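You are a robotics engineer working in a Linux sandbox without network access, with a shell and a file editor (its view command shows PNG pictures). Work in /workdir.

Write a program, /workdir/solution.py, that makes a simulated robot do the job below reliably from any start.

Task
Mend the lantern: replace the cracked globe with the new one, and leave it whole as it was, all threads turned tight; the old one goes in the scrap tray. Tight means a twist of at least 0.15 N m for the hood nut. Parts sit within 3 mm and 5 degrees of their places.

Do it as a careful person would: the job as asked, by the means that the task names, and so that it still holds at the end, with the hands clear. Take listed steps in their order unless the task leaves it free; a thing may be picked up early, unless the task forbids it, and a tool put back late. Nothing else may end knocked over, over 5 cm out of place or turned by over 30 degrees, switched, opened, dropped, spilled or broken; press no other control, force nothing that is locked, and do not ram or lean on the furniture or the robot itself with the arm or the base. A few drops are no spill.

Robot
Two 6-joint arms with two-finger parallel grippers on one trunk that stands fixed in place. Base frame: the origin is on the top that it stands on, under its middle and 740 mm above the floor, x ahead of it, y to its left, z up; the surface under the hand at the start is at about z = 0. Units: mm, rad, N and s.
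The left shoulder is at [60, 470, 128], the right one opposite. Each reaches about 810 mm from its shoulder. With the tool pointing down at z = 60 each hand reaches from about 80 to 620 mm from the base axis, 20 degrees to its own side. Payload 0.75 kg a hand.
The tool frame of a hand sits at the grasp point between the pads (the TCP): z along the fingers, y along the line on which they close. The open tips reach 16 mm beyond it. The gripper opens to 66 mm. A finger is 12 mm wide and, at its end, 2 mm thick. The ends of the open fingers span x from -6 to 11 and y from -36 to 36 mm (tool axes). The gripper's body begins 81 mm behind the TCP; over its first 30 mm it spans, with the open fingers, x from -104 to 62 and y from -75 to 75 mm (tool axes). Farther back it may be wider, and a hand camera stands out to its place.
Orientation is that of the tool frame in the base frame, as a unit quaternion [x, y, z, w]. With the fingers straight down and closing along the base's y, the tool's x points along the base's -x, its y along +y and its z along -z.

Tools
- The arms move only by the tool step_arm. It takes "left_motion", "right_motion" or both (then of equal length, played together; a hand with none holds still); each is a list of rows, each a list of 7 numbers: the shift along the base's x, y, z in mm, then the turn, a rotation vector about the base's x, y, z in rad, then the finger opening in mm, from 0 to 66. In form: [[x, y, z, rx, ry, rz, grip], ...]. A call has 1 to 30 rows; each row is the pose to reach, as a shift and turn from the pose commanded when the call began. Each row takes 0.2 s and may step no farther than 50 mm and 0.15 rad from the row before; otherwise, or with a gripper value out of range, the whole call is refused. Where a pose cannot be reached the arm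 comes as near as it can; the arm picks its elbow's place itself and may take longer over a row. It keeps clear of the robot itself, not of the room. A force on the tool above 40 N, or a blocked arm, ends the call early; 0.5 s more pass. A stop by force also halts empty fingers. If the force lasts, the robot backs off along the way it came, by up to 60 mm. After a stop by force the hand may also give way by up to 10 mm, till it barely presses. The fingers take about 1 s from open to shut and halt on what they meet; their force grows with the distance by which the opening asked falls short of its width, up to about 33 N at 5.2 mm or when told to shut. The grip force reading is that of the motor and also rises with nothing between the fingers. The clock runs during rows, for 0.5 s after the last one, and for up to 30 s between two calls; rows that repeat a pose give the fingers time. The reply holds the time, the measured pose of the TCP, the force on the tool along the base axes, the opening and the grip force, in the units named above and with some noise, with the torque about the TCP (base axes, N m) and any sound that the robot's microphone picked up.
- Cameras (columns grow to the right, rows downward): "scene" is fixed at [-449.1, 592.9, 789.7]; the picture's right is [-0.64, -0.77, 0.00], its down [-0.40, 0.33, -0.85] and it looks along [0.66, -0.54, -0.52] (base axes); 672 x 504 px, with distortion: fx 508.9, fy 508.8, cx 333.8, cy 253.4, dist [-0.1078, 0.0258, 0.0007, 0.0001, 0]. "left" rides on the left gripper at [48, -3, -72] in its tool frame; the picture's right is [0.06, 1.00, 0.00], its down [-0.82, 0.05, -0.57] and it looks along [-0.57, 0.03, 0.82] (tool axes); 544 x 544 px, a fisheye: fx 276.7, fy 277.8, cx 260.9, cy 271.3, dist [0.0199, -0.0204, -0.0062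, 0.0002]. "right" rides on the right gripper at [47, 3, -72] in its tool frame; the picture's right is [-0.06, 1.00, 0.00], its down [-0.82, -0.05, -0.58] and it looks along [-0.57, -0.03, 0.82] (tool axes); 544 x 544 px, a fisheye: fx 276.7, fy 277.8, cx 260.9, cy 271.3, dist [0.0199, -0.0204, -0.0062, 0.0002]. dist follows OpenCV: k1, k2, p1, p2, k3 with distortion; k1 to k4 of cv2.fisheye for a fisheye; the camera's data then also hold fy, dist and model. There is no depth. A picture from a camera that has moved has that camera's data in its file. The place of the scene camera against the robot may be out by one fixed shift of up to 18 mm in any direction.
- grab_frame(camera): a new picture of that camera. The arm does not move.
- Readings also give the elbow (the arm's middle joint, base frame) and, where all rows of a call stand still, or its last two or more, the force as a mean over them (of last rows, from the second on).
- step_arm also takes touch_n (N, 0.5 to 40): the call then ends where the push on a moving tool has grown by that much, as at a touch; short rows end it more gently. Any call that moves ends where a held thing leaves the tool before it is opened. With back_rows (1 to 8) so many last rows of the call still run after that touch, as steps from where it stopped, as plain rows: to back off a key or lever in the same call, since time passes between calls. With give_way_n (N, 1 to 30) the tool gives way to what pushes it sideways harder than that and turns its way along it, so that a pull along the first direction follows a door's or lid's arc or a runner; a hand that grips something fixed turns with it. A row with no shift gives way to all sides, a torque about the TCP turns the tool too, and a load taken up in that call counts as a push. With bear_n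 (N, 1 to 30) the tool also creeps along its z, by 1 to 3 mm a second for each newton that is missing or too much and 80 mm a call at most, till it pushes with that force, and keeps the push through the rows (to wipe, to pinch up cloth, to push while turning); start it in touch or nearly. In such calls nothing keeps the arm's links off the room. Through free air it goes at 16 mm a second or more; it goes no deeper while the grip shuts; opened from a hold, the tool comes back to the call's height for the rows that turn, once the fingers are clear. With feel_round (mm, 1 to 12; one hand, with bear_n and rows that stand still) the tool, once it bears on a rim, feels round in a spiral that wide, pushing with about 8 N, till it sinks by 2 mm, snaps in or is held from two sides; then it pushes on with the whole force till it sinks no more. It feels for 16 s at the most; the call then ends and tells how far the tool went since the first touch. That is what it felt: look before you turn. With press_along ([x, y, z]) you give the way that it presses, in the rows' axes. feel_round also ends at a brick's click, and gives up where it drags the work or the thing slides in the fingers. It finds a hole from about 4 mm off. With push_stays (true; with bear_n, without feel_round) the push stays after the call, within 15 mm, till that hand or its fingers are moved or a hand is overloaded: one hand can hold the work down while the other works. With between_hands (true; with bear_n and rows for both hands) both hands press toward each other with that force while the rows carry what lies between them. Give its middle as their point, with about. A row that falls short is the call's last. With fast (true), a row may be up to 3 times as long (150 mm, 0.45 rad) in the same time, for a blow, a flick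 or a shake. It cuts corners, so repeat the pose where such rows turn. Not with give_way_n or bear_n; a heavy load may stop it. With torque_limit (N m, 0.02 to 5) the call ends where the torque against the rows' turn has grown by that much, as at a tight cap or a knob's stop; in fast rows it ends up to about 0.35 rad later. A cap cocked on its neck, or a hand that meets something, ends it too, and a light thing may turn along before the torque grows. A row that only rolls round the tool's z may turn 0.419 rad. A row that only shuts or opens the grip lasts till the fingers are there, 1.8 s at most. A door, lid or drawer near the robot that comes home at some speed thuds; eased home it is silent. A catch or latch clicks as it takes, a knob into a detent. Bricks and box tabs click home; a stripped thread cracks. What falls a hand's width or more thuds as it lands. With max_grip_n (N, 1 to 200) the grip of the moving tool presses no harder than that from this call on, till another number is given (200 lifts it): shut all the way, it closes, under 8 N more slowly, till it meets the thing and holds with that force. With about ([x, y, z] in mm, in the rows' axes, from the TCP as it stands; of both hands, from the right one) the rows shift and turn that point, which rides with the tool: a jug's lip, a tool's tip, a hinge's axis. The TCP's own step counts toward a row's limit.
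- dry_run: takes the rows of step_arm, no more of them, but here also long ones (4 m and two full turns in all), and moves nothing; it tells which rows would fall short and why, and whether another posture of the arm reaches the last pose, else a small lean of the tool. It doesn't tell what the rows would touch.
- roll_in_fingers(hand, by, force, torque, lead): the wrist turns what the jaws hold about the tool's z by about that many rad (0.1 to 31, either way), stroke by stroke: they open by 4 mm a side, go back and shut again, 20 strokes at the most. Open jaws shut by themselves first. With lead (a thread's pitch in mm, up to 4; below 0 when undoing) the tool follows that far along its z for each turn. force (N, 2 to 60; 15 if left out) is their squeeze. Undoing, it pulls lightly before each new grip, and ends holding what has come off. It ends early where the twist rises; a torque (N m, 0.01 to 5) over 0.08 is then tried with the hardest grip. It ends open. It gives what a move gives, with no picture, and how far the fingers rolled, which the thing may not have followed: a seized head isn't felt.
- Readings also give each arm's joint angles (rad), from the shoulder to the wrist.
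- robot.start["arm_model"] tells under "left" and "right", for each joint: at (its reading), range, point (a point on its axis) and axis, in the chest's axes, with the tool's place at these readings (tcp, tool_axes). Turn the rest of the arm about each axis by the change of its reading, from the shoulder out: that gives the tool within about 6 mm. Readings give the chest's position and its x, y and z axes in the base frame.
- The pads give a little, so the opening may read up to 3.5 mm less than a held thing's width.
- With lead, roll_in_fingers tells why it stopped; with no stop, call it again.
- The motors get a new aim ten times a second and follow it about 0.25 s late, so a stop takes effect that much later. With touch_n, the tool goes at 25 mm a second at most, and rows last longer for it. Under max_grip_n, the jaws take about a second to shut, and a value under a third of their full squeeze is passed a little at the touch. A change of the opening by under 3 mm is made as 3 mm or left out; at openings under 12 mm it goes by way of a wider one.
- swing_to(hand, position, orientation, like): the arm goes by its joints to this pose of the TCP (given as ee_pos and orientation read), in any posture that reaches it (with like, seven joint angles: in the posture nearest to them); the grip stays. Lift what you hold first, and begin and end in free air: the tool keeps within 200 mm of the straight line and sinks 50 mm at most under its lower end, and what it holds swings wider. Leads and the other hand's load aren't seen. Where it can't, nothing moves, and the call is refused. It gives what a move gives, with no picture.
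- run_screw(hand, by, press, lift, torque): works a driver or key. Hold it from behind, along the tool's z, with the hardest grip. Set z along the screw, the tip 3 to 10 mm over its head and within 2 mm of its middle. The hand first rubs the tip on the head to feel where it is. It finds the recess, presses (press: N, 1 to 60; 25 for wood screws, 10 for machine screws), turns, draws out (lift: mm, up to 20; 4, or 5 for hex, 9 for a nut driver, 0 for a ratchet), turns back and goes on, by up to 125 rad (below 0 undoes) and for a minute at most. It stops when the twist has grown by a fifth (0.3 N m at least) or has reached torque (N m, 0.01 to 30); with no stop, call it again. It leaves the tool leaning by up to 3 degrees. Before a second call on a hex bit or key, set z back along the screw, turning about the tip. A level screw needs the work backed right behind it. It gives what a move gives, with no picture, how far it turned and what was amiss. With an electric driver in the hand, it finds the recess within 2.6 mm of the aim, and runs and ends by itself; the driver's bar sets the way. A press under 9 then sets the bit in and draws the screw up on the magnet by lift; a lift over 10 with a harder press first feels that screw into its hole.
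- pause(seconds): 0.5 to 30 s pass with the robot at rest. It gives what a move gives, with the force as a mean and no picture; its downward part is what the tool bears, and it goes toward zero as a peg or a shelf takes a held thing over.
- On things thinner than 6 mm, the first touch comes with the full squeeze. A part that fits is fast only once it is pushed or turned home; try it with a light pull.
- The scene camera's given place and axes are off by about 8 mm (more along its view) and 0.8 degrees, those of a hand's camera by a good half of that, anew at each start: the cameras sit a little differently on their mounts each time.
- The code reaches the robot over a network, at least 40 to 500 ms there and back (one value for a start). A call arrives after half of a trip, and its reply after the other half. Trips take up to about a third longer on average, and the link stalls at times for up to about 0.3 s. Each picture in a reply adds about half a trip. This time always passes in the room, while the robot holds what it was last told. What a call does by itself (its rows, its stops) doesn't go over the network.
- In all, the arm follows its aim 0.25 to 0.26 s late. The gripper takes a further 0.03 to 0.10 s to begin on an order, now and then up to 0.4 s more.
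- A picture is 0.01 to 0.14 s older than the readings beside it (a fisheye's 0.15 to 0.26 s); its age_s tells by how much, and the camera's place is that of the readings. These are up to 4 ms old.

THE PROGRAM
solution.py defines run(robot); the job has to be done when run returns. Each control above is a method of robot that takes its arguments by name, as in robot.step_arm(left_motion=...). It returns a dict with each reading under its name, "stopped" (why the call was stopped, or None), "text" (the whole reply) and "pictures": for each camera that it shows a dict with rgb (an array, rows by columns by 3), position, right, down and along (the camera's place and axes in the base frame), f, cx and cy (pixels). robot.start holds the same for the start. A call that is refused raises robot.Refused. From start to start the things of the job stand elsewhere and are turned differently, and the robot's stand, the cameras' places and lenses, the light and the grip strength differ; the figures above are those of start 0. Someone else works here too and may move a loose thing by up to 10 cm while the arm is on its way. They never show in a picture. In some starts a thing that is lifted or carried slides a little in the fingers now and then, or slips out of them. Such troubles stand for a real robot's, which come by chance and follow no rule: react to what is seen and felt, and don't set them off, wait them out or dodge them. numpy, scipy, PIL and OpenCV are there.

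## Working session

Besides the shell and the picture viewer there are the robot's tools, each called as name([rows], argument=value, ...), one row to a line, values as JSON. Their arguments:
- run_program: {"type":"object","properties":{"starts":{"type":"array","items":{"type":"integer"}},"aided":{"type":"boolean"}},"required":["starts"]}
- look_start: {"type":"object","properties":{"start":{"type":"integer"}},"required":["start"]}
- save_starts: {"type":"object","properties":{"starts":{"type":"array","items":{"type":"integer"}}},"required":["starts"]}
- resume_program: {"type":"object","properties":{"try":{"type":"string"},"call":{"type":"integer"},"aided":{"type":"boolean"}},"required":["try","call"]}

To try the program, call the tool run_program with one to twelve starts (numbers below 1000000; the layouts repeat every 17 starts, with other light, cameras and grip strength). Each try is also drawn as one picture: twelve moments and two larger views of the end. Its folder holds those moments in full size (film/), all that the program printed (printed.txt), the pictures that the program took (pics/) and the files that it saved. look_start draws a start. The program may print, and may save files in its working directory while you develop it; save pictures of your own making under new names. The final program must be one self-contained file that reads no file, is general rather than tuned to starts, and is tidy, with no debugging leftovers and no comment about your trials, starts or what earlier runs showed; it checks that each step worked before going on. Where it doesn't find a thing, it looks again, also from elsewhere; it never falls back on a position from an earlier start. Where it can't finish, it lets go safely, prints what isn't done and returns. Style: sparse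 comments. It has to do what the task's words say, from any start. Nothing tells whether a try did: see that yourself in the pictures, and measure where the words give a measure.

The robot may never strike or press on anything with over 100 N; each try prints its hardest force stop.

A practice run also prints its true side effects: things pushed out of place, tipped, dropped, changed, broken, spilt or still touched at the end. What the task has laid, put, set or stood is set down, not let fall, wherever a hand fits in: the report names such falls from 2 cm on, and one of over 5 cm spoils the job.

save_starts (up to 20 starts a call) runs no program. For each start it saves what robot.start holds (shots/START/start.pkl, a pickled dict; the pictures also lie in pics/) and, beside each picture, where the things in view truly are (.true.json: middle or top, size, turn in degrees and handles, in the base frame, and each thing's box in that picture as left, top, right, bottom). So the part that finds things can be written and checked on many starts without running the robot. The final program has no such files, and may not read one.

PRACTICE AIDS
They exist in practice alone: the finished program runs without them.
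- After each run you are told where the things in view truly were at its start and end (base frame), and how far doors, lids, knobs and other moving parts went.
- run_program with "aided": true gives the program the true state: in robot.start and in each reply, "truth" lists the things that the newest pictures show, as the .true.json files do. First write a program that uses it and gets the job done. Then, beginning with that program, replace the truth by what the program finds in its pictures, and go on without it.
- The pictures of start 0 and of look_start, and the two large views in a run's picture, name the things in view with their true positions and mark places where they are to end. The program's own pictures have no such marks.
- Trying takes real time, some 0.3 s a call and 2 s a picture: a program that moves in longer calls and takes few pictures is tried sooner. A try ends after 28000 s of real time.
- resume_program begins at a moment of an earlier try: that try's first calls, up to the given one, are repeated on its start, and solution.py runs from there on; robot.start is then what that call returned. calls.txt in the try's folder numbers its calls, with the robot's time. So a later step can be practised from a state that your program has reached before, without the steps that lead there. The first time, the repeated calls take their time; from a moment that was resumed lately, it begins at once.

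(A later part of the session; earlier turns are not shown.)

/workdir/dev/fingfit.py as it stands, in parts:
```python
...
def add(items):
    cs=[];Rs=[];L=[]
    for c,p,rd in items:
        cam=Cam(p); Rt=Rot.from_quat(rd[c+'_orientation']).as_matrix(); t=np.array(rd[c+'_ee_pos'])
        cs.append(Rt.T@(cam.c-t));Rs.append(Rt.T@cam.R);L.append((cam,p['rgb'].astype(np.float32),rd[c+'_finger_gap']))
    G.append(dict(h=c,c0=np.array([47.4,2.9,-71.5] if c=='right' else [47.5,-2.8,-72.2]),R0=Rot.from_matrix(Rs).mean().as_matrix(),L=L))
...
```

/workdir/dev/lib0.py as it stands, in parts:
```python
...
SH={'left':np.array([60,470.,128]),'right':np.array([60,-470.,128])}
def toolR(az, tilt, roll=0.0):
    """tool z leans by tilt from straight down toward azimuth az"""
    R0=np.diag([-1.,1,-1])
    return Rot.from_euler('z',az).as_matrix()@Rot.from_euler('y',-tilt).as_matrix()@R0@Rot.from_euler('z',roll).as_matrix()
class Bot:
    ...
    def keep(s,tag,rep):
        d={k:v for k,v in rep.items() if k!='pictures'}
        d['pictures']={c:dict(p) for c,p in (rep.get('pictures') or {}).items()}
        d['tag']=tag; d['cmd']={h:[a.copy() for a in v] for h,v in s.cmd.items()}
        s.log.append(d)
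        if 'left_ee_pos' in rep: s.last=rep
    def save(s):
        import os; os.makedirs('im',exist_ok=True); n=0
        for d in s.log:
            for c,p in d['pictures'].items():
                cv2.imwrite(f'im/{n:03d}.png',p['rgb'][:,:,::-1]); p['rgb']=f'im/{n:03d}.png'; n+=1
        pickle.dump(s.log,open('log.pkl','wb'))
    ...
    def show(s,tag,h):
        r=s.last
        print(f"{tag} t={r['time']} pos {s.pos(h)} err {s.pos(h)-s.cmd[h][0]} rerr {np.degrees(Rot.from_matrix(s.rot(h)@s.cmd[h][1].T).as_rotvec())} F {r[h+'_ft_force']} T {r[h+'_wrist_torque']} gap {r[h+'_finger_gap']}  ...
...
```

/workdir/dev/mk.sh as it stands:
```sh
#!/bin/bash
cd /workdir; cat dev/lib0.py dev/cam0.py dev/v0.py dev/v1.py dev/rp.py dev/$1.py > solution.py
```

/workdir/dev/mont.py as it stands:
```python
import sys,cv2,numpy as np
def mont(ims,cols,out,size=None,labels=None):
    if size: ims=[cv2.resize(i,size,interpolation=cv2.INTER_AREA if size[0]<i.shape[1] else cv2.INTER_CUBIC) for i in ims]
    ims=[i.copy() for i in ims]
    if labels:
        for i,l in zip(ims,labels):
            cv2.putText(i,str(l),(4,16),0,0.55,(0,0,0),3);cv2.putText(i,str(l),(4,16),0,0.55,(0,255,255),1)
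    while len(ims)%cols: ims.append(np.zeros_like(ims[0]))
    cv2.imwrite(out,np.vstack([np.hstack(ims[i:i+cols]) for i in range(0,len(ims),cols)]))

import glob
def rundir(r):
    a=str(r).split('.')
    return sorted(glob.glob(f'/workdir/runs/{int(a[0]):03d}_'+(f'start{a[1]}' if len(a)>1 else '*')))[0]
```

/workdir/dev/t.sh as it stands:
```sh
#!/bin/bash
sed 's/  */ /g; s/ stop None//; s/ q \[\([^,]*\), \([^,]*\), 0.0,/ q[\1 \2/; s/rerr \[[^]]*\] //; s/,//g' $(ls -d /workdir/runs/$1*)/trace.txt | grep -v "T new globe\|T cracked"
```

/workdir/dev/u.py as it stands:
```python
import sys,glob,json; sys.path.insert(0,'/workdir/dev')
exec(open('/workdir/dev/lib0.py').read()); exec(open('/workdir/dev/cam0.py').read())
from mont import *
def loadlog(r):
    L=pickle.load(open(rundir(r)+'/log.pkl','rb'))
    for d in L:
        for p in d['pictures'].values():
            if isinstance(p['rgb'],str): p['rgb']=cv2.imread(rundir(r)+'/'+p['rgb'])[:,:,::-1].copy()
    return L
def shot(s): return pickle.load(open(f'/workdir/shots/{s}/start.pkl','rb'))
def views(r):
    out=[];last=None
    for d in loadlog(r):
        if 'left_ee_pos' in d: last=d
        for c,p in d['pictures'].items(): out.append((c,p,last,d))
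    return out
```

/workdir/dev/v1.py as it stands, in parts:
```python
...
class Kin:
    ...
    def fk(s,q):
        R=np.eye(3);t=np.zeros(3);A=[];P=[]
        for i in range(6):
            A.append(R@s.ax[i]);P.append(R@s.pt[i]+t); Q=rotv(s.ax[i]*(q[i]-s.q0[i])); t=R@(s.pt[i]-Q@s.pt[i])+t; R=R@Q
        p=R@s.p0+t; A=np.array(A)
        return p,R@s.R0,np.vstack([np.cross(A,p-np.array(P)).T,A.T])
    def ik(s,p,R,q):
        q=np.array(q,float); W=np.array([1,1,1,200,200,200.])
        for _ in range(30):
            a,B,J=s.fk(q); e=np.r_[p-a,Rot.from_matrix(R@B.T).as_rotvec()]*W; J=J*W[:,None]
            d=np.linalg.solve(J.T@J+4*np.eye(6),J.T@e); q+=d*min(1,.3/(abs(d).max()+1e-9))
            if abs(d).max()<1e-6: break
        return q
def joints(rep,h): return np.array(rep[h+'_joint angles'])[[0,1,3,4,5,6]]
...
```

```bash
cd /workdir; bash dev/t.sh 012 | sed -n '/==== live/,$p' | sed 's/ T \[.*gap/ gap/; s/ gf.*//; s/ dp .*//' | grep -v "canister\|^ e "
```

```text
==== live
move t=107.6 pos [ 238.1 -134.7 283.6] err [-1.19 -2.08 -3.81] F [-3.8 -7.1 -6.4] gap 23.5
roll t=109.7 pos [ 240.6 -131.4 281. ] err [ 1.31 1.22 -6.41] F [4.3 7.0 4.0] gap 23.5
sight right [ 2.76 2.53 277.9 ]
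move t=110.7 pos [ 238.7 -134.7 265. ] err [ 0.86 -0.77 -0.1 ] F [2.1 2.1 3.3] gap 23.5
dither t=113.8 pos [ 236.6 -133.8 262.1] err [-1.24 0.13 -3. ] F [-0.5 1.5 0.9] gap 23.5
dither t=116.8 pos [ 238.6 -134.1 263.5] err [-0.48 -0.03 -4.6 ] F [1.3 1.7 1.5] gap 23.5
dither t=119.9 pos [ 238.5 -133.9 263.7] err [-0.13 0.07 -5.35] F [-0.7 -0.8 -0.6] gap 23.5
dither t=123.0 pos [ 237.8 -134.8 264.1] err [-0.43 -0.81 -5.79] F [0.8 -0.4 -1.3] gap 23.5
dither t=126.0 pos [ 237.9 -134.1 264.8] err [-0.36 -0.64 -5.69] F [0.6 -0.3 -2.2] gap 23.5
sight right [ 0.22 0.22 261.87]
--- nut offset 0
move t=127.1 pos [ 238.2 -133.4 264.7] err [-0.06 0.06 -3.79] F [1.6 3.5 1.5] gap 23.5
dither t=130.1 pos [ 238.6 -132.8 262.9] err [ 0.34 0.66 -5.59] F [2.5 3.1 1.5] gap 23.5
sight right [ 1.17 1.42 260.04]
move t=132.7 pos [ 238.8 -132.1 254. ] err [ 0.54 1.36 -2.49] F [3.8 7.2 6.5] gap 23.2
sight right [ 1.04 2.16 251.02]
 T lantern hood [243.0 -140.0 206.0] -65.0 0
 T hood nut [243.0 -140.0 238.0] 168.0 0
move t=134.2 pos [ 236.9 -135.4 264.3] err [-1.36 -1.94 -8.19] F [-2.4 -4.3 -3.7] gap 23.2
--- nut offset 1
move t=135.0 pos [ 237.9 -133.6 266.1] err [-1.31 -0.42 -2.39] F [-0.3 2.6 1.4] gap 23.2
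dither t=138.1 pos [ 238.2 -133.7 263. ] err [-1.01 -0.52 -5.49] F [-1.2 -3.1 -3.7] gap 23.2
sight right [ 3.65 4.38 260.27]
move t=140.6 pos [ 238.9 -132.1 261.6] err [-0.31 1.08 5.11] F [3.0 5.4 12.8] gap 23.2
sight right [ 4.61 6. 258.8 ]
 T lantern hood [239.0 -145.0 206.0] -64.0 0
 T hood nut [243.0 -139.0 246.0] 169.0 2
move t=141.8 pos [ 237.4 -135.2 268.1] err [-1.81 -2.02 -4.39] F [-3.2 -5.9 -3.9] gap 23.2
--- nut offset 2
move t=142.7 pos [ 238.1 -133.5 268.9] err [-2.07 -0.61 0.41] F [0.3 0.6 1.9] gap 23.2
dither t=145.7 pos [ 238.8 -132.8 264.6] err [-1.37 0.09 -3.89] F [0.2 0.6 0.5] gap 23.2
sight right [ 3.98 5.39 261.7 ]
move t=148.2 pos [ 239.4 -131.9 261. ] err [-0.77 0.99 4.51] F [2.4 4.2 13.2] gap 23.2
sight right [ 4.86 6.21 258.14]
 T lantern hood [239.0 -145.0 206.0] -64.0 0
 T hood nut [243.0 -139.0 246.0] 170.0 6
move t=149.5 pos [ 237.7 -134.2 267.3] err [-2.47 -1.31 -5.19] F [-3.4 -6.6 -5.5] gap 23.2
--- nut offset 3
move t=150.4 pos [ 238.9 -132.8 268.3] err [-2.23 -0.2 -0.19] F [-1.7 -0.8 2.1] gap 23.2
dither t=153.4 pos [ 240.2 -131.7 265.9] err [-0.93 0.9 -2.59] F [0.6 0.7 1.0] gap 23.2
sight right [ 5.31 6.19 263.05]
move t=155.9 pos [ 240.4 -131.6 261. ] err [-0.73 1. 4.51] F [2.0 4.8 12.2] gap 23.2
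sight right [ 5.77 6.43 257.97]
 T lantern hood [239.0 -145.0 206.0] -64.0 0
 T hood nut [244.0 -139.0 245.0] 170.0 7
move t=157.3 pos [ 238.4 -134.7 267.5] err [-2.73 -2.1 -4.99] F [-4.2 -6.0 -5.2] gap 23.2
--- nut offset 4
move t=158.1 pos [ 240. -133.2 266.8] err [-2.09 -0.89 -1.69] F [-2.1 -2.3 -0.6] gap 23.2
dither t=161.2 pos [ 240.8 -133.2 264.9] err [-1.29 -0.89 -3.59] F [-1.5 -1.6 -1.8] gap 23.2
sight right [ 5.99 4.86 261.99]
move t=163.7 pos [ 241.6 -132.1 260.9] err [-0.49 0.21 4.41] F [1.7 4.8 11.7] gap 23.2
sight right [ 6.64 6.06 257.93]
 T lantern hood [239.0 -145.0 206.0] -64.0 0
 T hood nut [245.0 -140.0 245.0] 170.0 7
move t=164.9 pos [ 240.1 -134.4 268.3] err [-1.99 -2.09 -4.19] F [-4.9 -7.0 -4.2] gap 23.2
--- nut offset -1
move t=165.8 pos [ 239.7 -133.5 264.1] err [ 2.4 0.25 -4.39] F [3.7 4.9 2.6] gap 23.2
dither t=168.8 pos [ 236.4 -133.1 262.1] err [-0.9 0.65 -6.39] F [1.0 3.0 0.7] gap 23.2
sight right [ 2.35 4.94 259.29]
move t=171.3 pos [ 236.7 -133.1 261.1] err [-0.6 0.65 4.61] F [2.0 4.3 12.9] gap 23.2
sight right [ 2.33 5.25 258.11]
 T lantern hood [239.0 -145.0 206.0] -64.0 0
 T hood nut [241.0 -141.0 246.0] 170.0 7
move t=172.6 pos [ 235.6 -135.4 267.3] err [-1.7 -1.65 -5.19] F [-2.6 -7.3 -4.5] gap 23.2
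--- nut offset -2
move t=173.5 pos [ 236.3 -134.3 267.3] err [-0.04 -0.26 -1.19] F [2.1 2.4 2.2] gap 23.2
dither t=176.5 pos [ 235.4 -133.8 266.1] err [-0.94 0.24 -2.39] F [0.4 1.3 1.8] gap 23.2
sight right [ 1. 4.31 263.11]
move t=179.0 pos [ 235.5 -133.7 261.1] err [-0.84 0.34 4.61] F [2.1 4.1 12.3] gap 23.2
sight right [ 1.06 4.69 258.15]
 T lantern hood [239.0 -145.0 206.0] -64.0 0
 T hood nut [239.0 -141.0 246.0] 170.0 7
move t=180.3 pos [ 234.4 -135.6 267.8] err [-1.94 -1.56 -4.69] F [-4.2 -6.4 -4.6] gap 23.2
--- nut offset -3
move t=181.1 pos [ 235.4 -134.2 268.2] err [ 0.02 0.13 -0.29] F [1.0 1.6 2.6] gap 23.2
dither t=184.2 pos [ 235. -133.2 263.3] err [-0.38 1.13 -5.19] F [2.6 5.7 3.7] gap 23.2
sight right [ 0.54 4.85 260.29]
move t=186.7 pos [ 235. -133.4 261.2] err [-0.38 0.93 4.71] F [1.8 3.9 12.4] gap 23.2
sight right [ 0.29 4.92 258.29]
 T lantern hood [239.0 -145.0 206.0] -64.0 0
 T hood nut [239.0 -141.0 246.0] 170.0 7
move t=188.1 pos [ 233.8 -136.4 267.6] err [-1.58 -2.07 -4.89] F [-3.3 -6.0 -5.0] gap 23.2
--- nut offset -4
move t=189.0 pos [ 234.7 -135.2 267.7] err [ 0.28 -0.58 -0.79] F [1.2 0.8 2.7] gap 23.2
dither t=192.0 pos [ 233.7 -134.5 265.9] err [-0.72 0.12 -2.59] F [0.2 1.3 1.0] gap 23.2
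sight right [ -0.59 3.6 262.9 ]
move t=194.5 pos [ 234. -134.4 261.4] err [-0.42 0.22 4.91] F [2.6 3.1 12.2] gap 23.2
sight right [ -0.56 4. 258.46]
 T lantern hood [239.0 -145.0 206.0] -64.0 0
 T hood nut [238.0 -142.0 246.0] 170.0 7
move t=195.8 pos [ 232.6 -136.9 267.8] err [-1.82 -2.28 -4.69] F [-2.8 -6.9 -4.7] gap 23.2
move t=196.8 pos [ 231.6 -139.8 279.2] err [-2.96 -1.4 -3.74] F [-4.5 -6.2 -6.5] gap 23.2
move t=198.7 pos [ 341.2 -209.4 279.1] err [-3.36 -1. -3.84] F [-5.9 -4.4 -4.8] gap 23.2
move t=201.2 pos [ 342.1 -209.8 53.1] err [-2.46 -1.4 0.16] F [0.0 -0.3 3.0] gap 23.2
move t=203.2 pos [ 342.4 -209.4 29.9] err [-2.16 -1. 4.96] F [-1.7 -1.7 11.8] gap 23.2
move t=204.7 pos [ 342.1 -209.8 25.3] err [-2.46 -1.4 0.36] F [-0.6 0.1 3.3] gap 40.2
move t=207.3 pos [ 342.2 -209.1 279.4] err [-2.36 -0.7 -3.54] F [-5.3 -5.2 -5.3] gap 52.2
move t=209.2 pos [ 235.6 -137.4 267.5] err [ 1.04 1. -5.44] F [4.2 7.2 5.0] gap 52.2
sight right [ 0.92 0.81 264.55]
move t=210.5 pos [ 235.6 -137.7 219.9] err [ 0.92 0.51 -6.05] F [4.8 7.8 1.9] gap 52.2
dither t=213.6 pos [ 233.5 -138. 219.5] err [-1.18 0.21 -6.45] F [2.4 2.9 0.3] gap 52.2
dither t=216.6 pos [ 234.5 -139.1 226.5] err [-1.36 -0.68 -5.9 ] F [-0.4 0.1 -2.5] gap 52.2
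dither t=219.6 pos [ 234.6 -138. 226.7] err [-1.37 -0.11 -5.37] F [2.4 6.0 2.0] gap 52.2
sight right [ 0.28 0.86 223.53]
move t=221.9 pos [ 233.9 -138.3 226.7] err [-2.07 -0.41 -5.37] F [-1.2 2.0 0.1] gap 35.0
 T lantern hood [239.0 -144.0 206.0] -64.0 0
 T hood nut [342.0 -216.0 10.0] 171.0 0
--- hood offset 0
move t=223.4 pos [ 233.9 -139. 252.6] err [-2.07 -1.11 -6.47] F [-2.4 -4.6 -4.1] gap 35.0
move t=224.2 pos [ 234.8 -137.4 250.1] err [-1.17 0.49 -1.97] F [2.6 2.9 1.6] gap 35.0
dither t=227.3 pos [ 234.7 -138.6 247.4] err [-1.27 -0.71 -4.67] F [0.8 1.1 0.9] gap 35.0
move t=229.8 pos [ 234.9 -138.2 236.3] err [-1.07 -0.31 -3.77] F [2.0 4.2 2.6] gap 35.0
 T lantern hood [240.0 -144.0 216.0] -64.0 0
 T hood nut [342.0 -216.0 10.0] 171.0 0
--- hood offset 1
move t=231.2 pos [ 234.2 -139.4 252.3] err [-1.77 -1.51 -6.77] F [-1.9 -3.6 -4.6] gap 35.0
move t=232.1 pos [ 235.4 -137.7 250.6] err [-1.53 -0.1 -1.47] F [2.0 2.8 3.9] gap 35.0
dither t=235.1 pos [ 235.7 -138.4 249.1] err [-1.23 -0.8 -2.97] F [-1.6 -0.7 -1.8] gap 35.0
move t=237.6 pos [ 235.3 -138.4 238.7] err [-1.63 -0.8 -1.37] F [0.1 1.2 3.7] gap 35.0
 T lantern hood [240.0 -144.0 218.0] -64.0 1
 T hood nut [342.0 -216.0 10.0] 171.0 0
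--- hood offset 2
move t=239.1 pos [ 234.1 -140. 253.3] err [-2.83 -2.4 -5.77] F [-3.1 -5.3 -3.6] gap 35.0
move t=240.0 pos [ 235.7 -137.7 251.6] err [-2.19 -0.38 -0.47] F [0.5 1.8 3.3] gap 35.0
dither t=243.1 pos [ 236.8 -138.5 248.8] err [-1.09 -1.18 -3.27] F [-2.2 -2.7 -2.3] gap 35.0
move t=245.5 pos [ 237.6 -137.5 245. ] err [-0.29 -0.18 4.93] F [1.3 2.8 12.4] gap 35.0
 T lantern hood [242.0 -143.0 224.0] -64.0 1
 T hood nut [342.0 -216.0 10.0] 171.0 0
--- hood offset 3
move t=247.0 pos [ 236.3 -139.8 254.8] err [-1.59 -2.48 -4.27] F [-4.1 -6.5 -4.2] gap 35.0
move t=247.8 pos [ 237.5 -137.3 253.1] err [-1.34 -0.27 1.03] F [0.4 1.5 3.1] gap 35.0
dither t=250.9 pos [ 237.9 -136.8 247.3] err [-0.94 0.23 -4.77] F [1.7 3.5 0.7] gap 35.0
move t=253.3 pos [ 238. -136.7 244.9] err [-0.84 0.33 4.83] F [1.4 5.5 12.6] gap 35.0
 T lantern hood [243.0 -142.0 224.0] -64.0 0
 T hood nut [342.0 -216.0 10.0] 171.0 0
--- hood offset 4
move t=254.9 pos [ 236.3 -140. 255.1] err [-2.54 -2.97 -3.97] F [-4.2 -6.2 -4.3] gap 35.0
move t=255.8 pos [ 237.7 -137.2 253.4] err [-2.1 -0.46 1.33] F [-0.4 0.9 3.0] gap 35.0
dither t=258.8 pos [ 238.6 -137.2 248.3] err [-1.2 -0.46 -3.77] F [-0.9 -1.8 -0.5] gap 35.0
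move t=261.3 pos [ 239.1 -136.4 244.8] err [-0.7 0.34 4.73] F [1.6 3.8 12.1] gap 35.0
 T lantern hood [244.0 -142.0 224.0] -64.0 0
 T hood nut [342.0 -216.0 10.0] 171.0 0
--- hood offset -1
move t=262.8 pos [ 237.6 -139. 255.3] err [-2.2 -2.26 -3.77] F [-4.9 -6.9 -5.2] gap 35.0
move t=263.7 pos [ 237. -138.7 247.4] err [ 1.99 -0.52 -4.67] F [4.9 5.5 3.1] gap 35.0
dither t=266.7 pos [ 234.6 -137. 247. ] err [-0.41 1.18 -5.07] F [2.3 3.6 0.6] gap 35.0
move t=269.1 pos [ 234.6 -137.8 235.5] err [-0.41 0.38 -4.57] F [3.7 6.2 2.6] gap 35.0
 T lantern hood [239.0 -144.0 215.0] -64.0 1
 T hood nut [342.0 -216.0 10.0] 171.0 0
--- hood offset -2
move t=270.6 pos [ 234. -139.4 252. ] err [-1.01 -1.22 -7.07] F [-1.5 -4.2 -4.3] gap 35.0
move t=271.5 pos [ 234.7 -138.3 248.1] err [ 0.65 0.17 -3.97] F [3.3 5.2 2.6] gap 35.0
dither t=274.5 pos [ 233.4 -138.7 246.1] err [-0.65 -0.23 -5.97] F [1.6 2.7 1.0] gap 35.0
move t=277.0 pos [ 234. -138.3 235.4] err [-0.05 0.17 -4.67] F [3.0 5.6 3.0] gap 35.0
 T lantern hood [239.0 -144.0 215.0] -64.0 1
 T hood nut [342.0 -216.0 10.0] 171.0 0
--- hood offset -3
move t=278.5 pos [ 232.8 -140.3 250.5] err [-1.25 -1.83 -8.57] F [-1.2 -2.4 -4.1] gap 35.0
move t=279.3 pos [ 233.8 -138.3 248.1] err [ 0.7 0.45 -3.97] F [3.2 5.0 3.1] gap 35.0
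dither t=282.4 pos [ 233. -138.8 246.7] err [-0.1 -0.05 -5.37] F [1.8 2.2 0.0] gap 35.0
move t=284.9 pos [ 233.5 -138.5 234.9] err [ 0.4 0.25 -5.17] F [2.9 5.8 2.6] gap 35.0
 T lantern hood [238.0 -145.0 214.0] -64.0 1
 T hood nut [342.0 -216.0 10.0] 171.0 0
--- hood offset -4
move t=286.5 pos [ 232.6 -140.4 250.5] err [-0.5 -1.65 -8.57] F [-1.3 -2.1 -4.8] gap 35.0
move t=287.3 pos [ 233.2 -139. 247.4] err [ 1.06 0.04 -4.67] F [3.4 6.2 2.1] gap 35.0
dither t=290.4 pos [ 231.9 -139.8 245.7] err [-0.24 -0.76 -6.37] F [-0.5 0.3 -2.0] gap 35.0
move t=292.9 pos [ 232.9 -138.9 236.3] err [ 0.76 0.14 -3.77] F [2.4 4.1 3.2] gap 35.0
 T lantern hood [237.0 -145.0 216.0] -64.0 1
 T hood nut [342.0 -216.0 10.0] 171.0 0
```

```bash
cd /workdir; python3 - <<'E'
exec(open('/workdir/dev/u.py').read())
V=views('12')
I=[i for i,v in enumerate(V) if v[0]=='right' and v[2]['time']>225]; print(I)
def c(i,x,y,w): return cv2.resize(V[i][1]['rgb'][y:y+w,x:x+w,::-1],(240,240),interpolation=cv2.INTER_CUBIC)
mont([c(i,222,218,60) for i in I],6,'view/a.png',labels=I)
I=[i for i,v in enumerate(V) if v[0]=='right' and 125<v[2]['time']<142]+[I[0]]; print(I)
mont([V[i][1]['rgb'][40:360,95:415,::-1] for i in I],3,'view/b.png',labels=I,size=(480,480))
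E
```

```text
[56, 58, 60, 62, 64, 66, 68, 70, 72, 74, 76, 78, 80, 82, 84, 86, 88, 90]
[16, 17, 19, 21, 23, 56]
```

View /workdir/view/a.png

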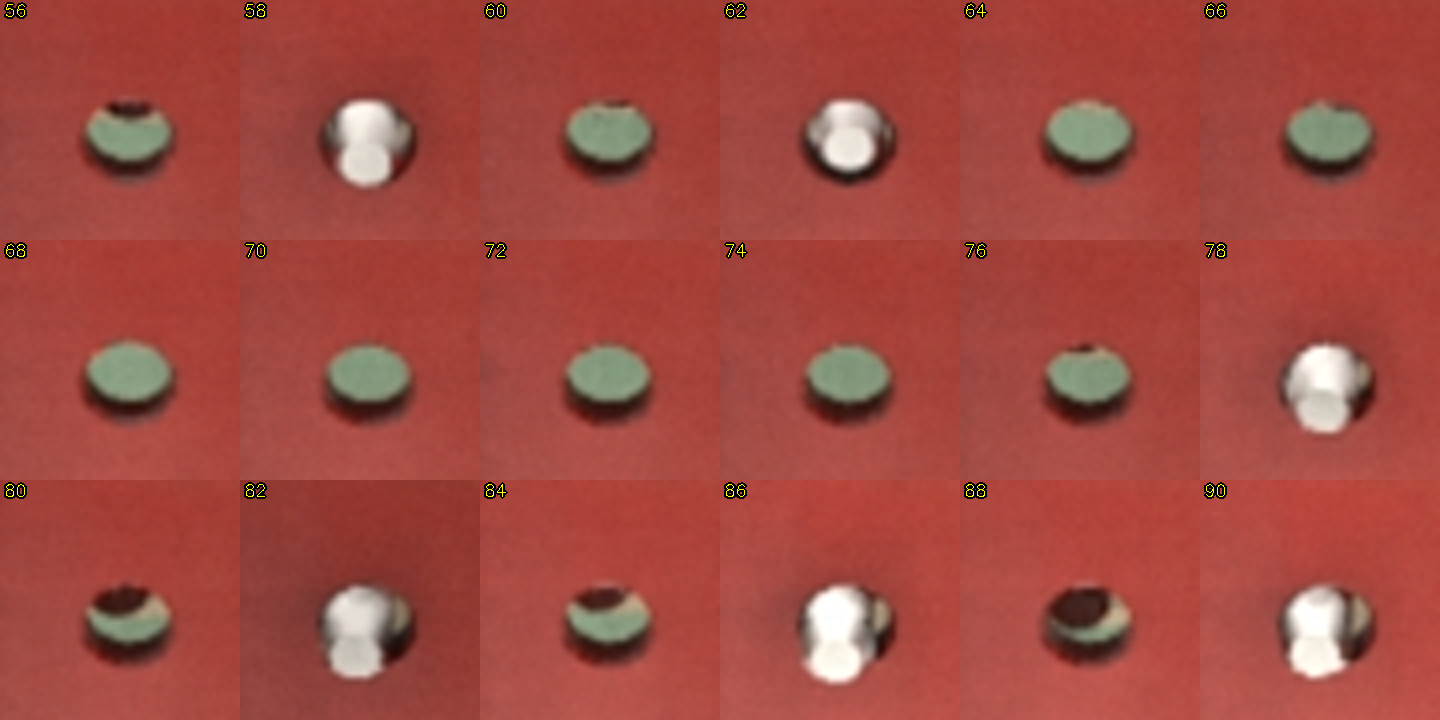

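View /workdir/view/b.png

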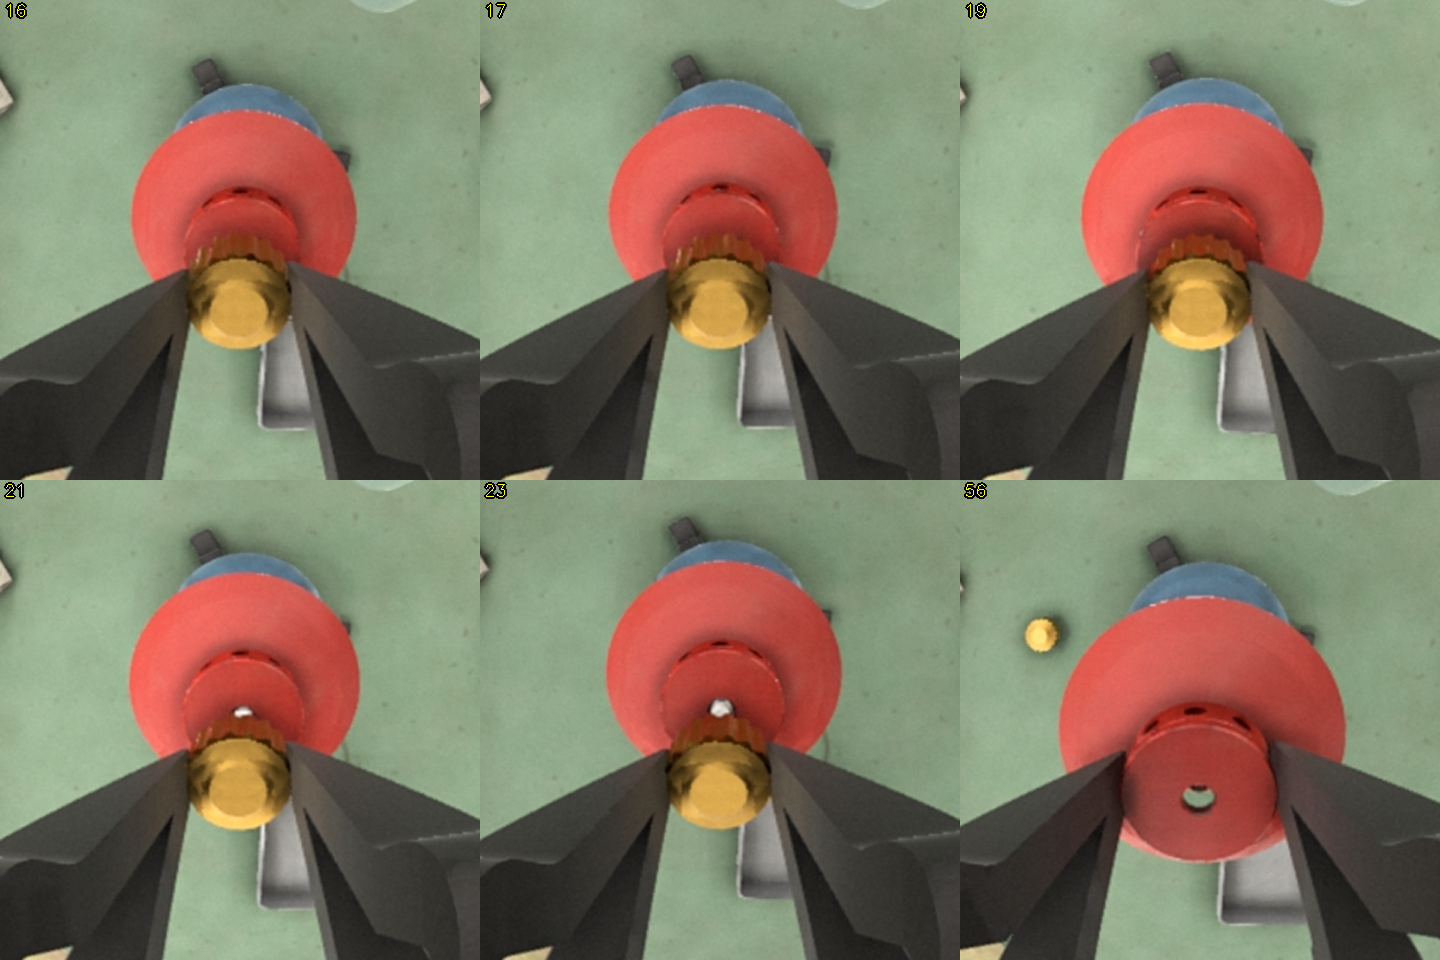

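```bash
cd /workdir; cat > dev/sag.py <<'E'
exec(open('/workdir/dev/u.py').read()); exec(open('/workdir/dev/v0.py').read()); exec(open('/workdir/dev/v1.py').read())
import os
rows=[];seen=set()
for d in sorted(glob.glob('/workdir/runs/0*')):
    if not os.path.exists(d+'/log.pkl'): continue
    L=pickle.load(open(d+'/log.pkl','rb')); st=L[0]
    for h in SH:
        K=Kin(st,h); qp=joints(st,h)
        if d.endswith('011_start5'): print(h,K.lim.T,K.pt,K.ax,K.q0,K.p0)
        for e in L[1:]:
            if h+'_ee_pos' not in e: continue
            if e['stopped'] or 'fingers' in e['tag']: break
            q=joints(e,h); qc=K.ik(*e['cmd'][h],q); dq=qc-qp; qp=qc
            key=(d.split('_')[-1],h,e['time'],tuple(q))
            if abs(dq).max()<.02 or key in seen or abs(q-qc).max()>.08 or abs(q[4])<.15: continue
            seen.add(key); p,R,J=K.fk(q)
            # lever arms
            A=J[3:]; T=J[2]
            rows.append((key[0]+h[0],q,q-qc,dq,T,e['tag'],R[:,2]))
print(len(rows)); pickle.dump(rows,open('/workdir/dev/sag.pkl','wb'))
for g in sorted({r[0] for r in rows}):
    rr=[r for r in rows if r[0]==g]; Q=np.array([r[1] for r in rr]);E=np.array([r[2] for r in rr])*1000;D=np.array([r[3] for r in rr])
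    a1=Q[:,1];a2=Q[:,1]+Q[:,2];a3=a2+Q[:,4]
    print(g,len(rr))
    for j,F in ((0,[a1*0+1]),(1,[a1*0+1,np.sin(a1+.197),np.sin(a2),np.sin(a3)]),(2,[a1*0+1,np.sin(a2),np.sin(a3)]),(3,[a1*0+1]),(4,[a1*0+1,np.sin(a3)]),(5,[a1*0+1])):
        k=abs(D[:,j])>.025
        if k.sum()<len(F)+3: continue
        X=np.column_stack([np.sign(D[:,j])]+F)[k]; c=np.linalg.lstsq(X,E[k,j],rcond=None)[0]; r=E[k,j]-X@c
        print('  j',j+1,k.sum(),c,'rms',r.std().round(2),np.median(abs(r)).round(2))
E
python3 dev/sag.py
```

```text
left [[-3.05 -1.82  0.03 -3.05 -1.83 -3.05]
 [ 3.05  1.22  3.11  3.05  2.2   3.05]] [[ 60.  470.   80. ]
 [ 60.  470.  128. ]
 [ 34.5 470.1 432.8]
 [214.5 469.6 519.9]
 [304.5 469.4 563.4]
 [302.7 469.6 458.7]] [[ 0.    0.   -1.  ]
 [ 0.    1.    0.  ]
 [ 0.    1.    0.  ]
 [-0.9   0.   -0.44]
 [ 0.    1.    0.  ]
 [ 0.02 -0.    1.  ]] [ 0.   -0.28  1.4  -0.    2.04 -0.  ] [301.1 469.8 363.7]
right [[-3.05 -1.82  0.03 -3.05 -1.83 -3.05]
 [ 3.05  1.22  3.11  3.05  2.2   3.05]] [[  60.  -470.    80. ]
 [  60.  -470.   128. ]
 [  33.8 -483.7  432.5]
 [ 191.9 -401.2  523. ]
 [ 270.9 -359.9  568.3]
 [ 269.6 -360.7  463.5]] [[ 0.    0.    1.  ]
 [-0.46  0.89  0.  ]
 [-0.46  0.89  0.  ]
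 [ 0.79  0.41  0.45]
 [-0.46  0.89 -0.  ]
 [-0.01 -0.01 -1.  ]] [ 0.48 -0.29  1.39 -0.    2.05  0.48] [ 268.5 -361.3  368.5]
204
start15l 10
  j 2 8 [-12.46 -10.74  13.32  -6.65  25.6 ] rms 3.77 1.54
  j 3 10 [-10.25 -29.71  45.55   9.12] rms 10.63 3.52
  j 5 9 [ 0.61 -1.21 -6.44] rms 4.84 3.7
start15r 29
  j 1 5 [  2.62 -10.17] rms 6.92 2.26
  j 2 14 [ -3.25  83.07 -40.03 -70.12 -51.25] rms 7.77 3.59
  j 3 13 [  -4.77 -258.68  277.14  -16.44] rms 11.83 8.53
  j 5 13 [ 9.84  6.45 22.59] rms 19.5 4.6
  j 6 19 [-6.13  0.27] rms 4.84 3.56
start5l 14
  j 1 4 [-3.16  4.55] rms 0.81 0.67
  j 2 12 [-11.38 -20.59  23.41   5.47  20.28] rms 3.44 1.47
  j 3 14 [ -6.57 -60.97  72.02  18.95] rms 7.15 5.05
  j 5 13 [ -4.6    0.01 -13.25] rms 3.94 2.2
start5r 145
  j 1 15 [-1.65 -3.74] rms 2.64 1.42
  j 2 39 [ -8.39 -47.88   9.09  52.4   -7.66] rms 7.67 3.89
  j 3 93 [ -8.91  34.15 -25.32  -0.81] rms 6.99 4.1
  j 5 85 [-1.8  -1.77  9.63] rms 8.43 3.19
  j 6 57 [-8.13  1.14] rms 4.71 3.24
start6l 4
start6r 2
```

```bash
cd /workdir; cat > dev/e9.py <<'E'
def run(robot):
    t0=time.time(); b=Bot(robot); h='left'; K=Kin(robot.start,h); rng=np.random.default_rng(1); Z=np.array([0,0,1.])
    def play(Q,tag):
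        p0,R0=b.cmd[h]; poses=[K.fk(q)[:2] for q in Q]
        rows=[[*(p-p0).tolist(),*Rot.from_matrix(R@R0.T).as_rotvec().tolist(),66.] for p,R in poses]
        r=robot.step_arm(left_motion=rows); b.cmd[h]=list(poses[-1]); b.keep(tag,r); b.log[-1]['Q']=np.array(Q); b.show(tag,h)
    def to(q0,q1,tag,n=1):
        while True:
            Q=[q0+(q1-q0)*(i+1)/n for i in range(n)]; P=[K.fk(q)[:2] for q in [q0]+Q]
            if max(max(np.linalg.norm(a[0]-c[0])/40,Rot.from_matrix(a[1]@c[1].T).magnitude()/.13) for a,c in zip(P,P[1:]))<1: break
            n+=1
        play(Q,tag); return q1
    try:
        q=K.ik(*b.cmd[h],joints(robot.start,h)); play([q],'null')
        for i in range(26):
            while True:
                tilt=np.radians(rng.choice([0,0,20,45,60])); az=rng.uniform(-.15,.35); d=rng.uniform(200,700); z=rng.uniform(90,330)
                p=SH[h]*[1,1,0]+[d*np.cos(az),d*np.sin(az),z]; R=toolR(az,tilt); q1=K.ik(p,R,[-az,0,1.5,0,1.,0]); 
                if np.linalg.norm(K.fk(q1)[0]-p)<.1 and np.linalg.norm(p-200*R[:,2]-SH[h])<592 and (q1>K.lim[:,0]+.1).all() and (q1<K.lim[:,1]-.1).all() and q1[4]>.25 and p[0]<600: break
            q1[3]+=rng.choice([-.04,.04]); q1[5]+=rng.choice([-.1,.1])
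            q=to(q,q1,'far')
            if i%2==0:
                p,R,_=K.fk(q); q=to(q,K.ik(p-Z*25,R,q),'down',3)
            else:
                q=to(q,q+rng.choice([-1,1],6)*.035,'near',2)
    finally:
        b.save(); print('real',time.time()-t0)
E
bash dev/mk.sh e9
```

```text
(no output)
```

run_program(starts=[5,6,8], aided=true)

```text
start 5: the program ran to its end; ended at 81 s after 53 calls; force stops 0; side effects: none; picture: runs/013_start5/film.png
truly, at the start (base frame, mm): canister lantern middle [256.0, -134.0, 118.0], turned -68.0 degrees; new globe middle [82.0, -221.0, 35.0], turned -15.0 degrees; lantern hood middle [243.0, -139.0, 206.0], turned -68.0 degrees; hood nut middle [243.0, -139.0, 232.0], turned -68.0 degrees; cracked globe middle [243.0, -139.0, 159.0], turned -68.0 degrees; scrap tray top [287.0, 79.0, 4.0], turned -122.0 degrees; leaflet middle [463.0, -509.0, 133.0], turned -93.0 degrees
truly, at the end (base frame, mm): canister lantern middle [256.0, -134.0, 118.0], turned -68.0 degrees; new globe middle [82.0, -221.0, 35.0], turned -15.0 degrees; lantern hood middle [243.0, -139.0, 206.0], turned -68.0 degrees; hood nut middle [243.0, -139.0, 232.0], turned -68.0 degrees; cracked globe middle [243.0, -139.0, 159.0], turned -68.0 degrees; scrap tray top [287.0, 79.0, 4.0], turned -122.0 degrees; leaflet middle [463.0, -509.0, 133.0], turned -93.0 degrees
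real 83.76528596878052

start 6: the program ran to its end; ended at 76 s after 53 calls; force stops 1, the hardest at 40 N; side effects: none; picture: runs/013_start6/film.png
truly, at the start (base frame, mm): canister lantern middle [252.0, -222.0, 118.0], turned -108.0 degrees; new globe middle [469.0, -336.0, 35.0], turned 136.0 degrees; lantern hood middle [238.0, -218.0, 206.0], turned -108.0 degrees; hood nut middle [238.0, -218.0, 232.0], turned -108.0 degrees; cracked globe middle [238.0, -218.0, 159.0], turned -108.0 degrees; scrap tray top [216.0, 54.0, 4.0], turned -13.0 degrees
truly, at the end (base frame, mm): canister lantern middle [252.0, -222.0, 118.0], turned -108.0 degrees; new globe middle [469.0, -336.0, 35.0], turned 136.0 degrees; lantern hood middle [238.0, -218.0, 206.0], turned -108.0 degrees; hood nut middle [238.0, -218.0, 232.0], turned -108.0 degrees; cracked globe middle [238.0, -218.0, 159.0], turned -108.0 degrees; scrap tray top [216.0, 54.0, 4.0], turned -13.0 degrees; scrap tray middle [216.0, 54.0, 14.0], turned -13.0 degrees
real 77.4575207233429

start 8: the program ran to its end; ended at 92 s after 53 calls; force stops 0; side effects: none; picture: runs/013_start8/film.png
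truly, at the start (base frame, mm): canister lantern middle [183.0, -183.0, 118.0], turned -142.0 degrees; new globe middle [154.0, -340.0, 35.0], turned -6.0 degrees; lantern hood middle [174.0, -172.0, 206.0], turned -142.0 degrees; hood nut middle [174.0, -172.0, 232.0], turned -142.0 degrees; cracked globe middle [174.0, -172.0, 159.0], turned -142.0 degrees; scrap tray top [188.0, 28.0, 4.0], turned -85.0 degrees; leaflet middle [523.0, -407.0, 133.0], turned -96.0 degrees
truly, at the end (base frame, mm): canister lantern middle [183.0, -183.0, 118.0], turned -142.0 degrees; new globe middle [154.0, -340.0, 35.0], turned -6.0 degrees; lantern hood middle [174.0, -172.0, 206.0], turned -142.0 degrees; hood nut middle [174.0, -172.0, 232.0], turned -142.0 degrees; cracked globe middle [174.0, -172.0, 159.0], turned -142.0 degrees; scrap tray top [188.0, 28.0, 4.0], turned -85.0 degrees; leaflet middle [523.0, -407.0, 133.0], turned -96.0 degrees
real 89.27577948570251
```

```bash
cd /workdir; ls runs | tail -3; bash dev/t.sh 013_start5 | sed 's/ T \[.*gap/ gap/; s/ gap.*q/ q/' | head -14
```

```text
013_start5
013_start6
013_start8
null t=0.8 pos [300.8 469.7 363.5] err [-0.5 0.1 0. ] F [-2.9 -0.8 -3.7] q[0.003 -0.279 1.4 -0.002 2.04 -0.002] 
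far t=2.3 pos [320. 548.9 317.9] err [-0.32 -0.46 0.07] F [3.8 0.3 4.2] q[-0.323 -0.473 1.761 0.037 1.511 -0.098] 
down t=3.5 pos [319.8 549.1 292.3] err [-0.52 -0.26 -0.53] F [5.1 1.5 4.3] q[-0.325 -0.496 1.866 0.04 1.424 -0.101] 
far t=5.7 pos [455.2 445.2 135.9] err [-5.66 0.77 -3.08] F [-7.2 1.3 -1.8] q[0.082 0.166 1.67 -0.042 1.314 0.101] 
near t=6.7 pos [457.3 463.1 136.1] err [-1.57 -2.13 -7.08] F [9.2 -1.1 0.5] q[0.051 0.148 1.695 -0.072 1.276 0.068] 
far t=8.6 pos [340.3 459.3 316.1] err [ 0.13 0.18 -6.83] F [-0.7 -0.3 -3.5] q[0.014 -0.213 1.508 0.035 1.862 -0.094] 
down t=9.8 pos [341. 459. 297.1] err [ 0.83 -0.12 -0.83] F [6.2 -1.1 5.1] q[0.014 -0.234 1.592 0.037 1.785 -0.098] 
far t=11.7 pos [566.3 432.6 268.7] err [-3.97 1.73 -7.86] F [-9.9 1.5 -5.1] q[0.089 0.318 1.04 -0.037 1.457 0.093] 
near t=12.8 pos [569.8 421.4 262.7] err [-2.14 1.75 -6.49] F [-9.7 1.9 -5.2] q[0.124 0.349 1.011 -0.072 1.477 0.127] 
far t=14.6 pos [578.6 408.6 282.7] err [ 1.23 -2.8 -12. ] F [8.2 -1.8 2.1] q[0.122 -0.017 1.731 -0.03 0.4 -0.106] 
down t=15.8 pos [576.3 409.5 264.4] err [-1.07 -1.9 -5.3 ] F [3.8 0.9 2.5] q[0.12 -0.017 1.805 -0.04 0.312 -0.103] 
far t=18.1 pos [329.6 525.6 288.5] err [1.22 0.3 1.66] F [3.0 -0.7 3.1] q[-0.229 -0.763 2.192 0.045 0.922 -0.106] 
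near t=19.2 pos [334.6 514.3 269.6] err [-2.73 2.39 2.6 ] F [-0.5 2.2 3.7] q[-0.204 -0.742 2.231 0.08 0.892 -0.084] 
far t=20.4 pos [300.1 453.7 295.5] err [-0.01 2.08 0.14] F [1.2 1.7 2.7] q[0.03 -1.028 2.393 0.068 0.73 0.07] 
```

```bash
cd /workdir; bash dev/t.sh 013_start6 | sed 's/ T \[.*gap/ gap/; s/ gap.*q/ q/' | grep -B2 -A4 stop; python3 - <<'E'
import pickle
L=pickle.load(open('/workdir/runs/013_start6/log.pkl','rb'))
print([e['text'] for e in L if e.get('stopped')])
E
```

```text
far t=51.4 pos [501.2 421.3 142.8] err [0.58 8.53 1.57] F [-4.4 2.6 2.9] q[0.093 0.302 1.45 0.038 1.375 -0.094] 
near t=52.3 pos [500. 421.6 142.8] err [ 13.3 -14.72 26.5 ] F [9.9 -4.5 21.5] q[0.094 0.305 1.447 0.037 1.388 -0.058] 
far t=53.7 pos [500.4 427.6 143.3] err [ -7.97 -157.53 17.38] F [3.4 1.5 5.6] q[0.072 0.314 1.433 0.058 1.407 0.01] stop stopped in row 4 (left hand): the force on the tool passed its limit at 40 N (the readings are from after the stop); the commanded pose is now the measured one 
down t=54.9 pos [500.4 427.4 142.8] err [ -7.97 -157.73 41.88] F [-4.5 4.6 26.9] q[0.072 0.29 1.47 0.056 1.358 -0.003] 
far t=56.6 pos [341.7 361.5 203.5] err [ -6.84 -164.99 19.17] F [4.8 -1.3 2.9] q[0.424 -0.386 2.075 -0.094 1.143 0.157] 
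near t=57.6 pos [323. 372.3 181.7] err [ -8.23 -166.56 21.88] F [3.9 -1.0 1.2] q[0.394 -0.389 2.135 -0.058 1.175 0.178] 
far t=59.5 pos [502.2 386.7 180.9] err [ -11.23 -165.59 16.59] F [-8.8 0.9 -2.7] q[0.127 0.321 1.3 0.133 1.529 -0.18] 
["time: 53.7\nleft_ee_pos: [500.4, 427.6, 143.3]\nleft_orientation: [0.025, 0.999, -0.028, -0.007]\nleft_ft_force: [3.4, 1.5, 5.6]\nleft_wrist_torque: [-0.21, -0.06, 0.12]\nleft_finger_gap: 65.6\nleft_grasp_force: 0.0\nleft_joint angles: [0.072, 0.314, 0.0, 1.433, 0.058, 1.407, 0.01]\nleft_elbow: [208.9, 460.0, 395.0]\nright_ee_pos: [275.6, -315.2, 367.8]\nright_orientation: [-0.002, 1.0, -0.005, -0.005]\nright_ft_force: [-0.1, -1.0, -0.9]\nright_wrist_torque: [0.01, 0.02, -0.05]\nright_finger_gap: 65.9\nright_grasp_force: 0.0\nright_joint angles: [0.625, -0.197, 0.0, 1.306, -0.002, 2.047, 0.62]\nright_elbow: [60.1, -470.2, 433.9]\nleft joints allow a turn about the tool's z of: [2.967, -2.967]\nchest position: [-0.1, 0.1, 128.0]\nchest axes: [[1.0, 0.0001, 0.0001], [-0.0001, 1.0, 0.0001], [-0.0001, -0.0001, 1.0]]\nstops so far: 1, the hardest at 40 N\nstopped in row 4 (left hand): the force on the tool passed its limit at 40 N (the readings are from after the stop); the commanded pose is now the measured one"]
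```

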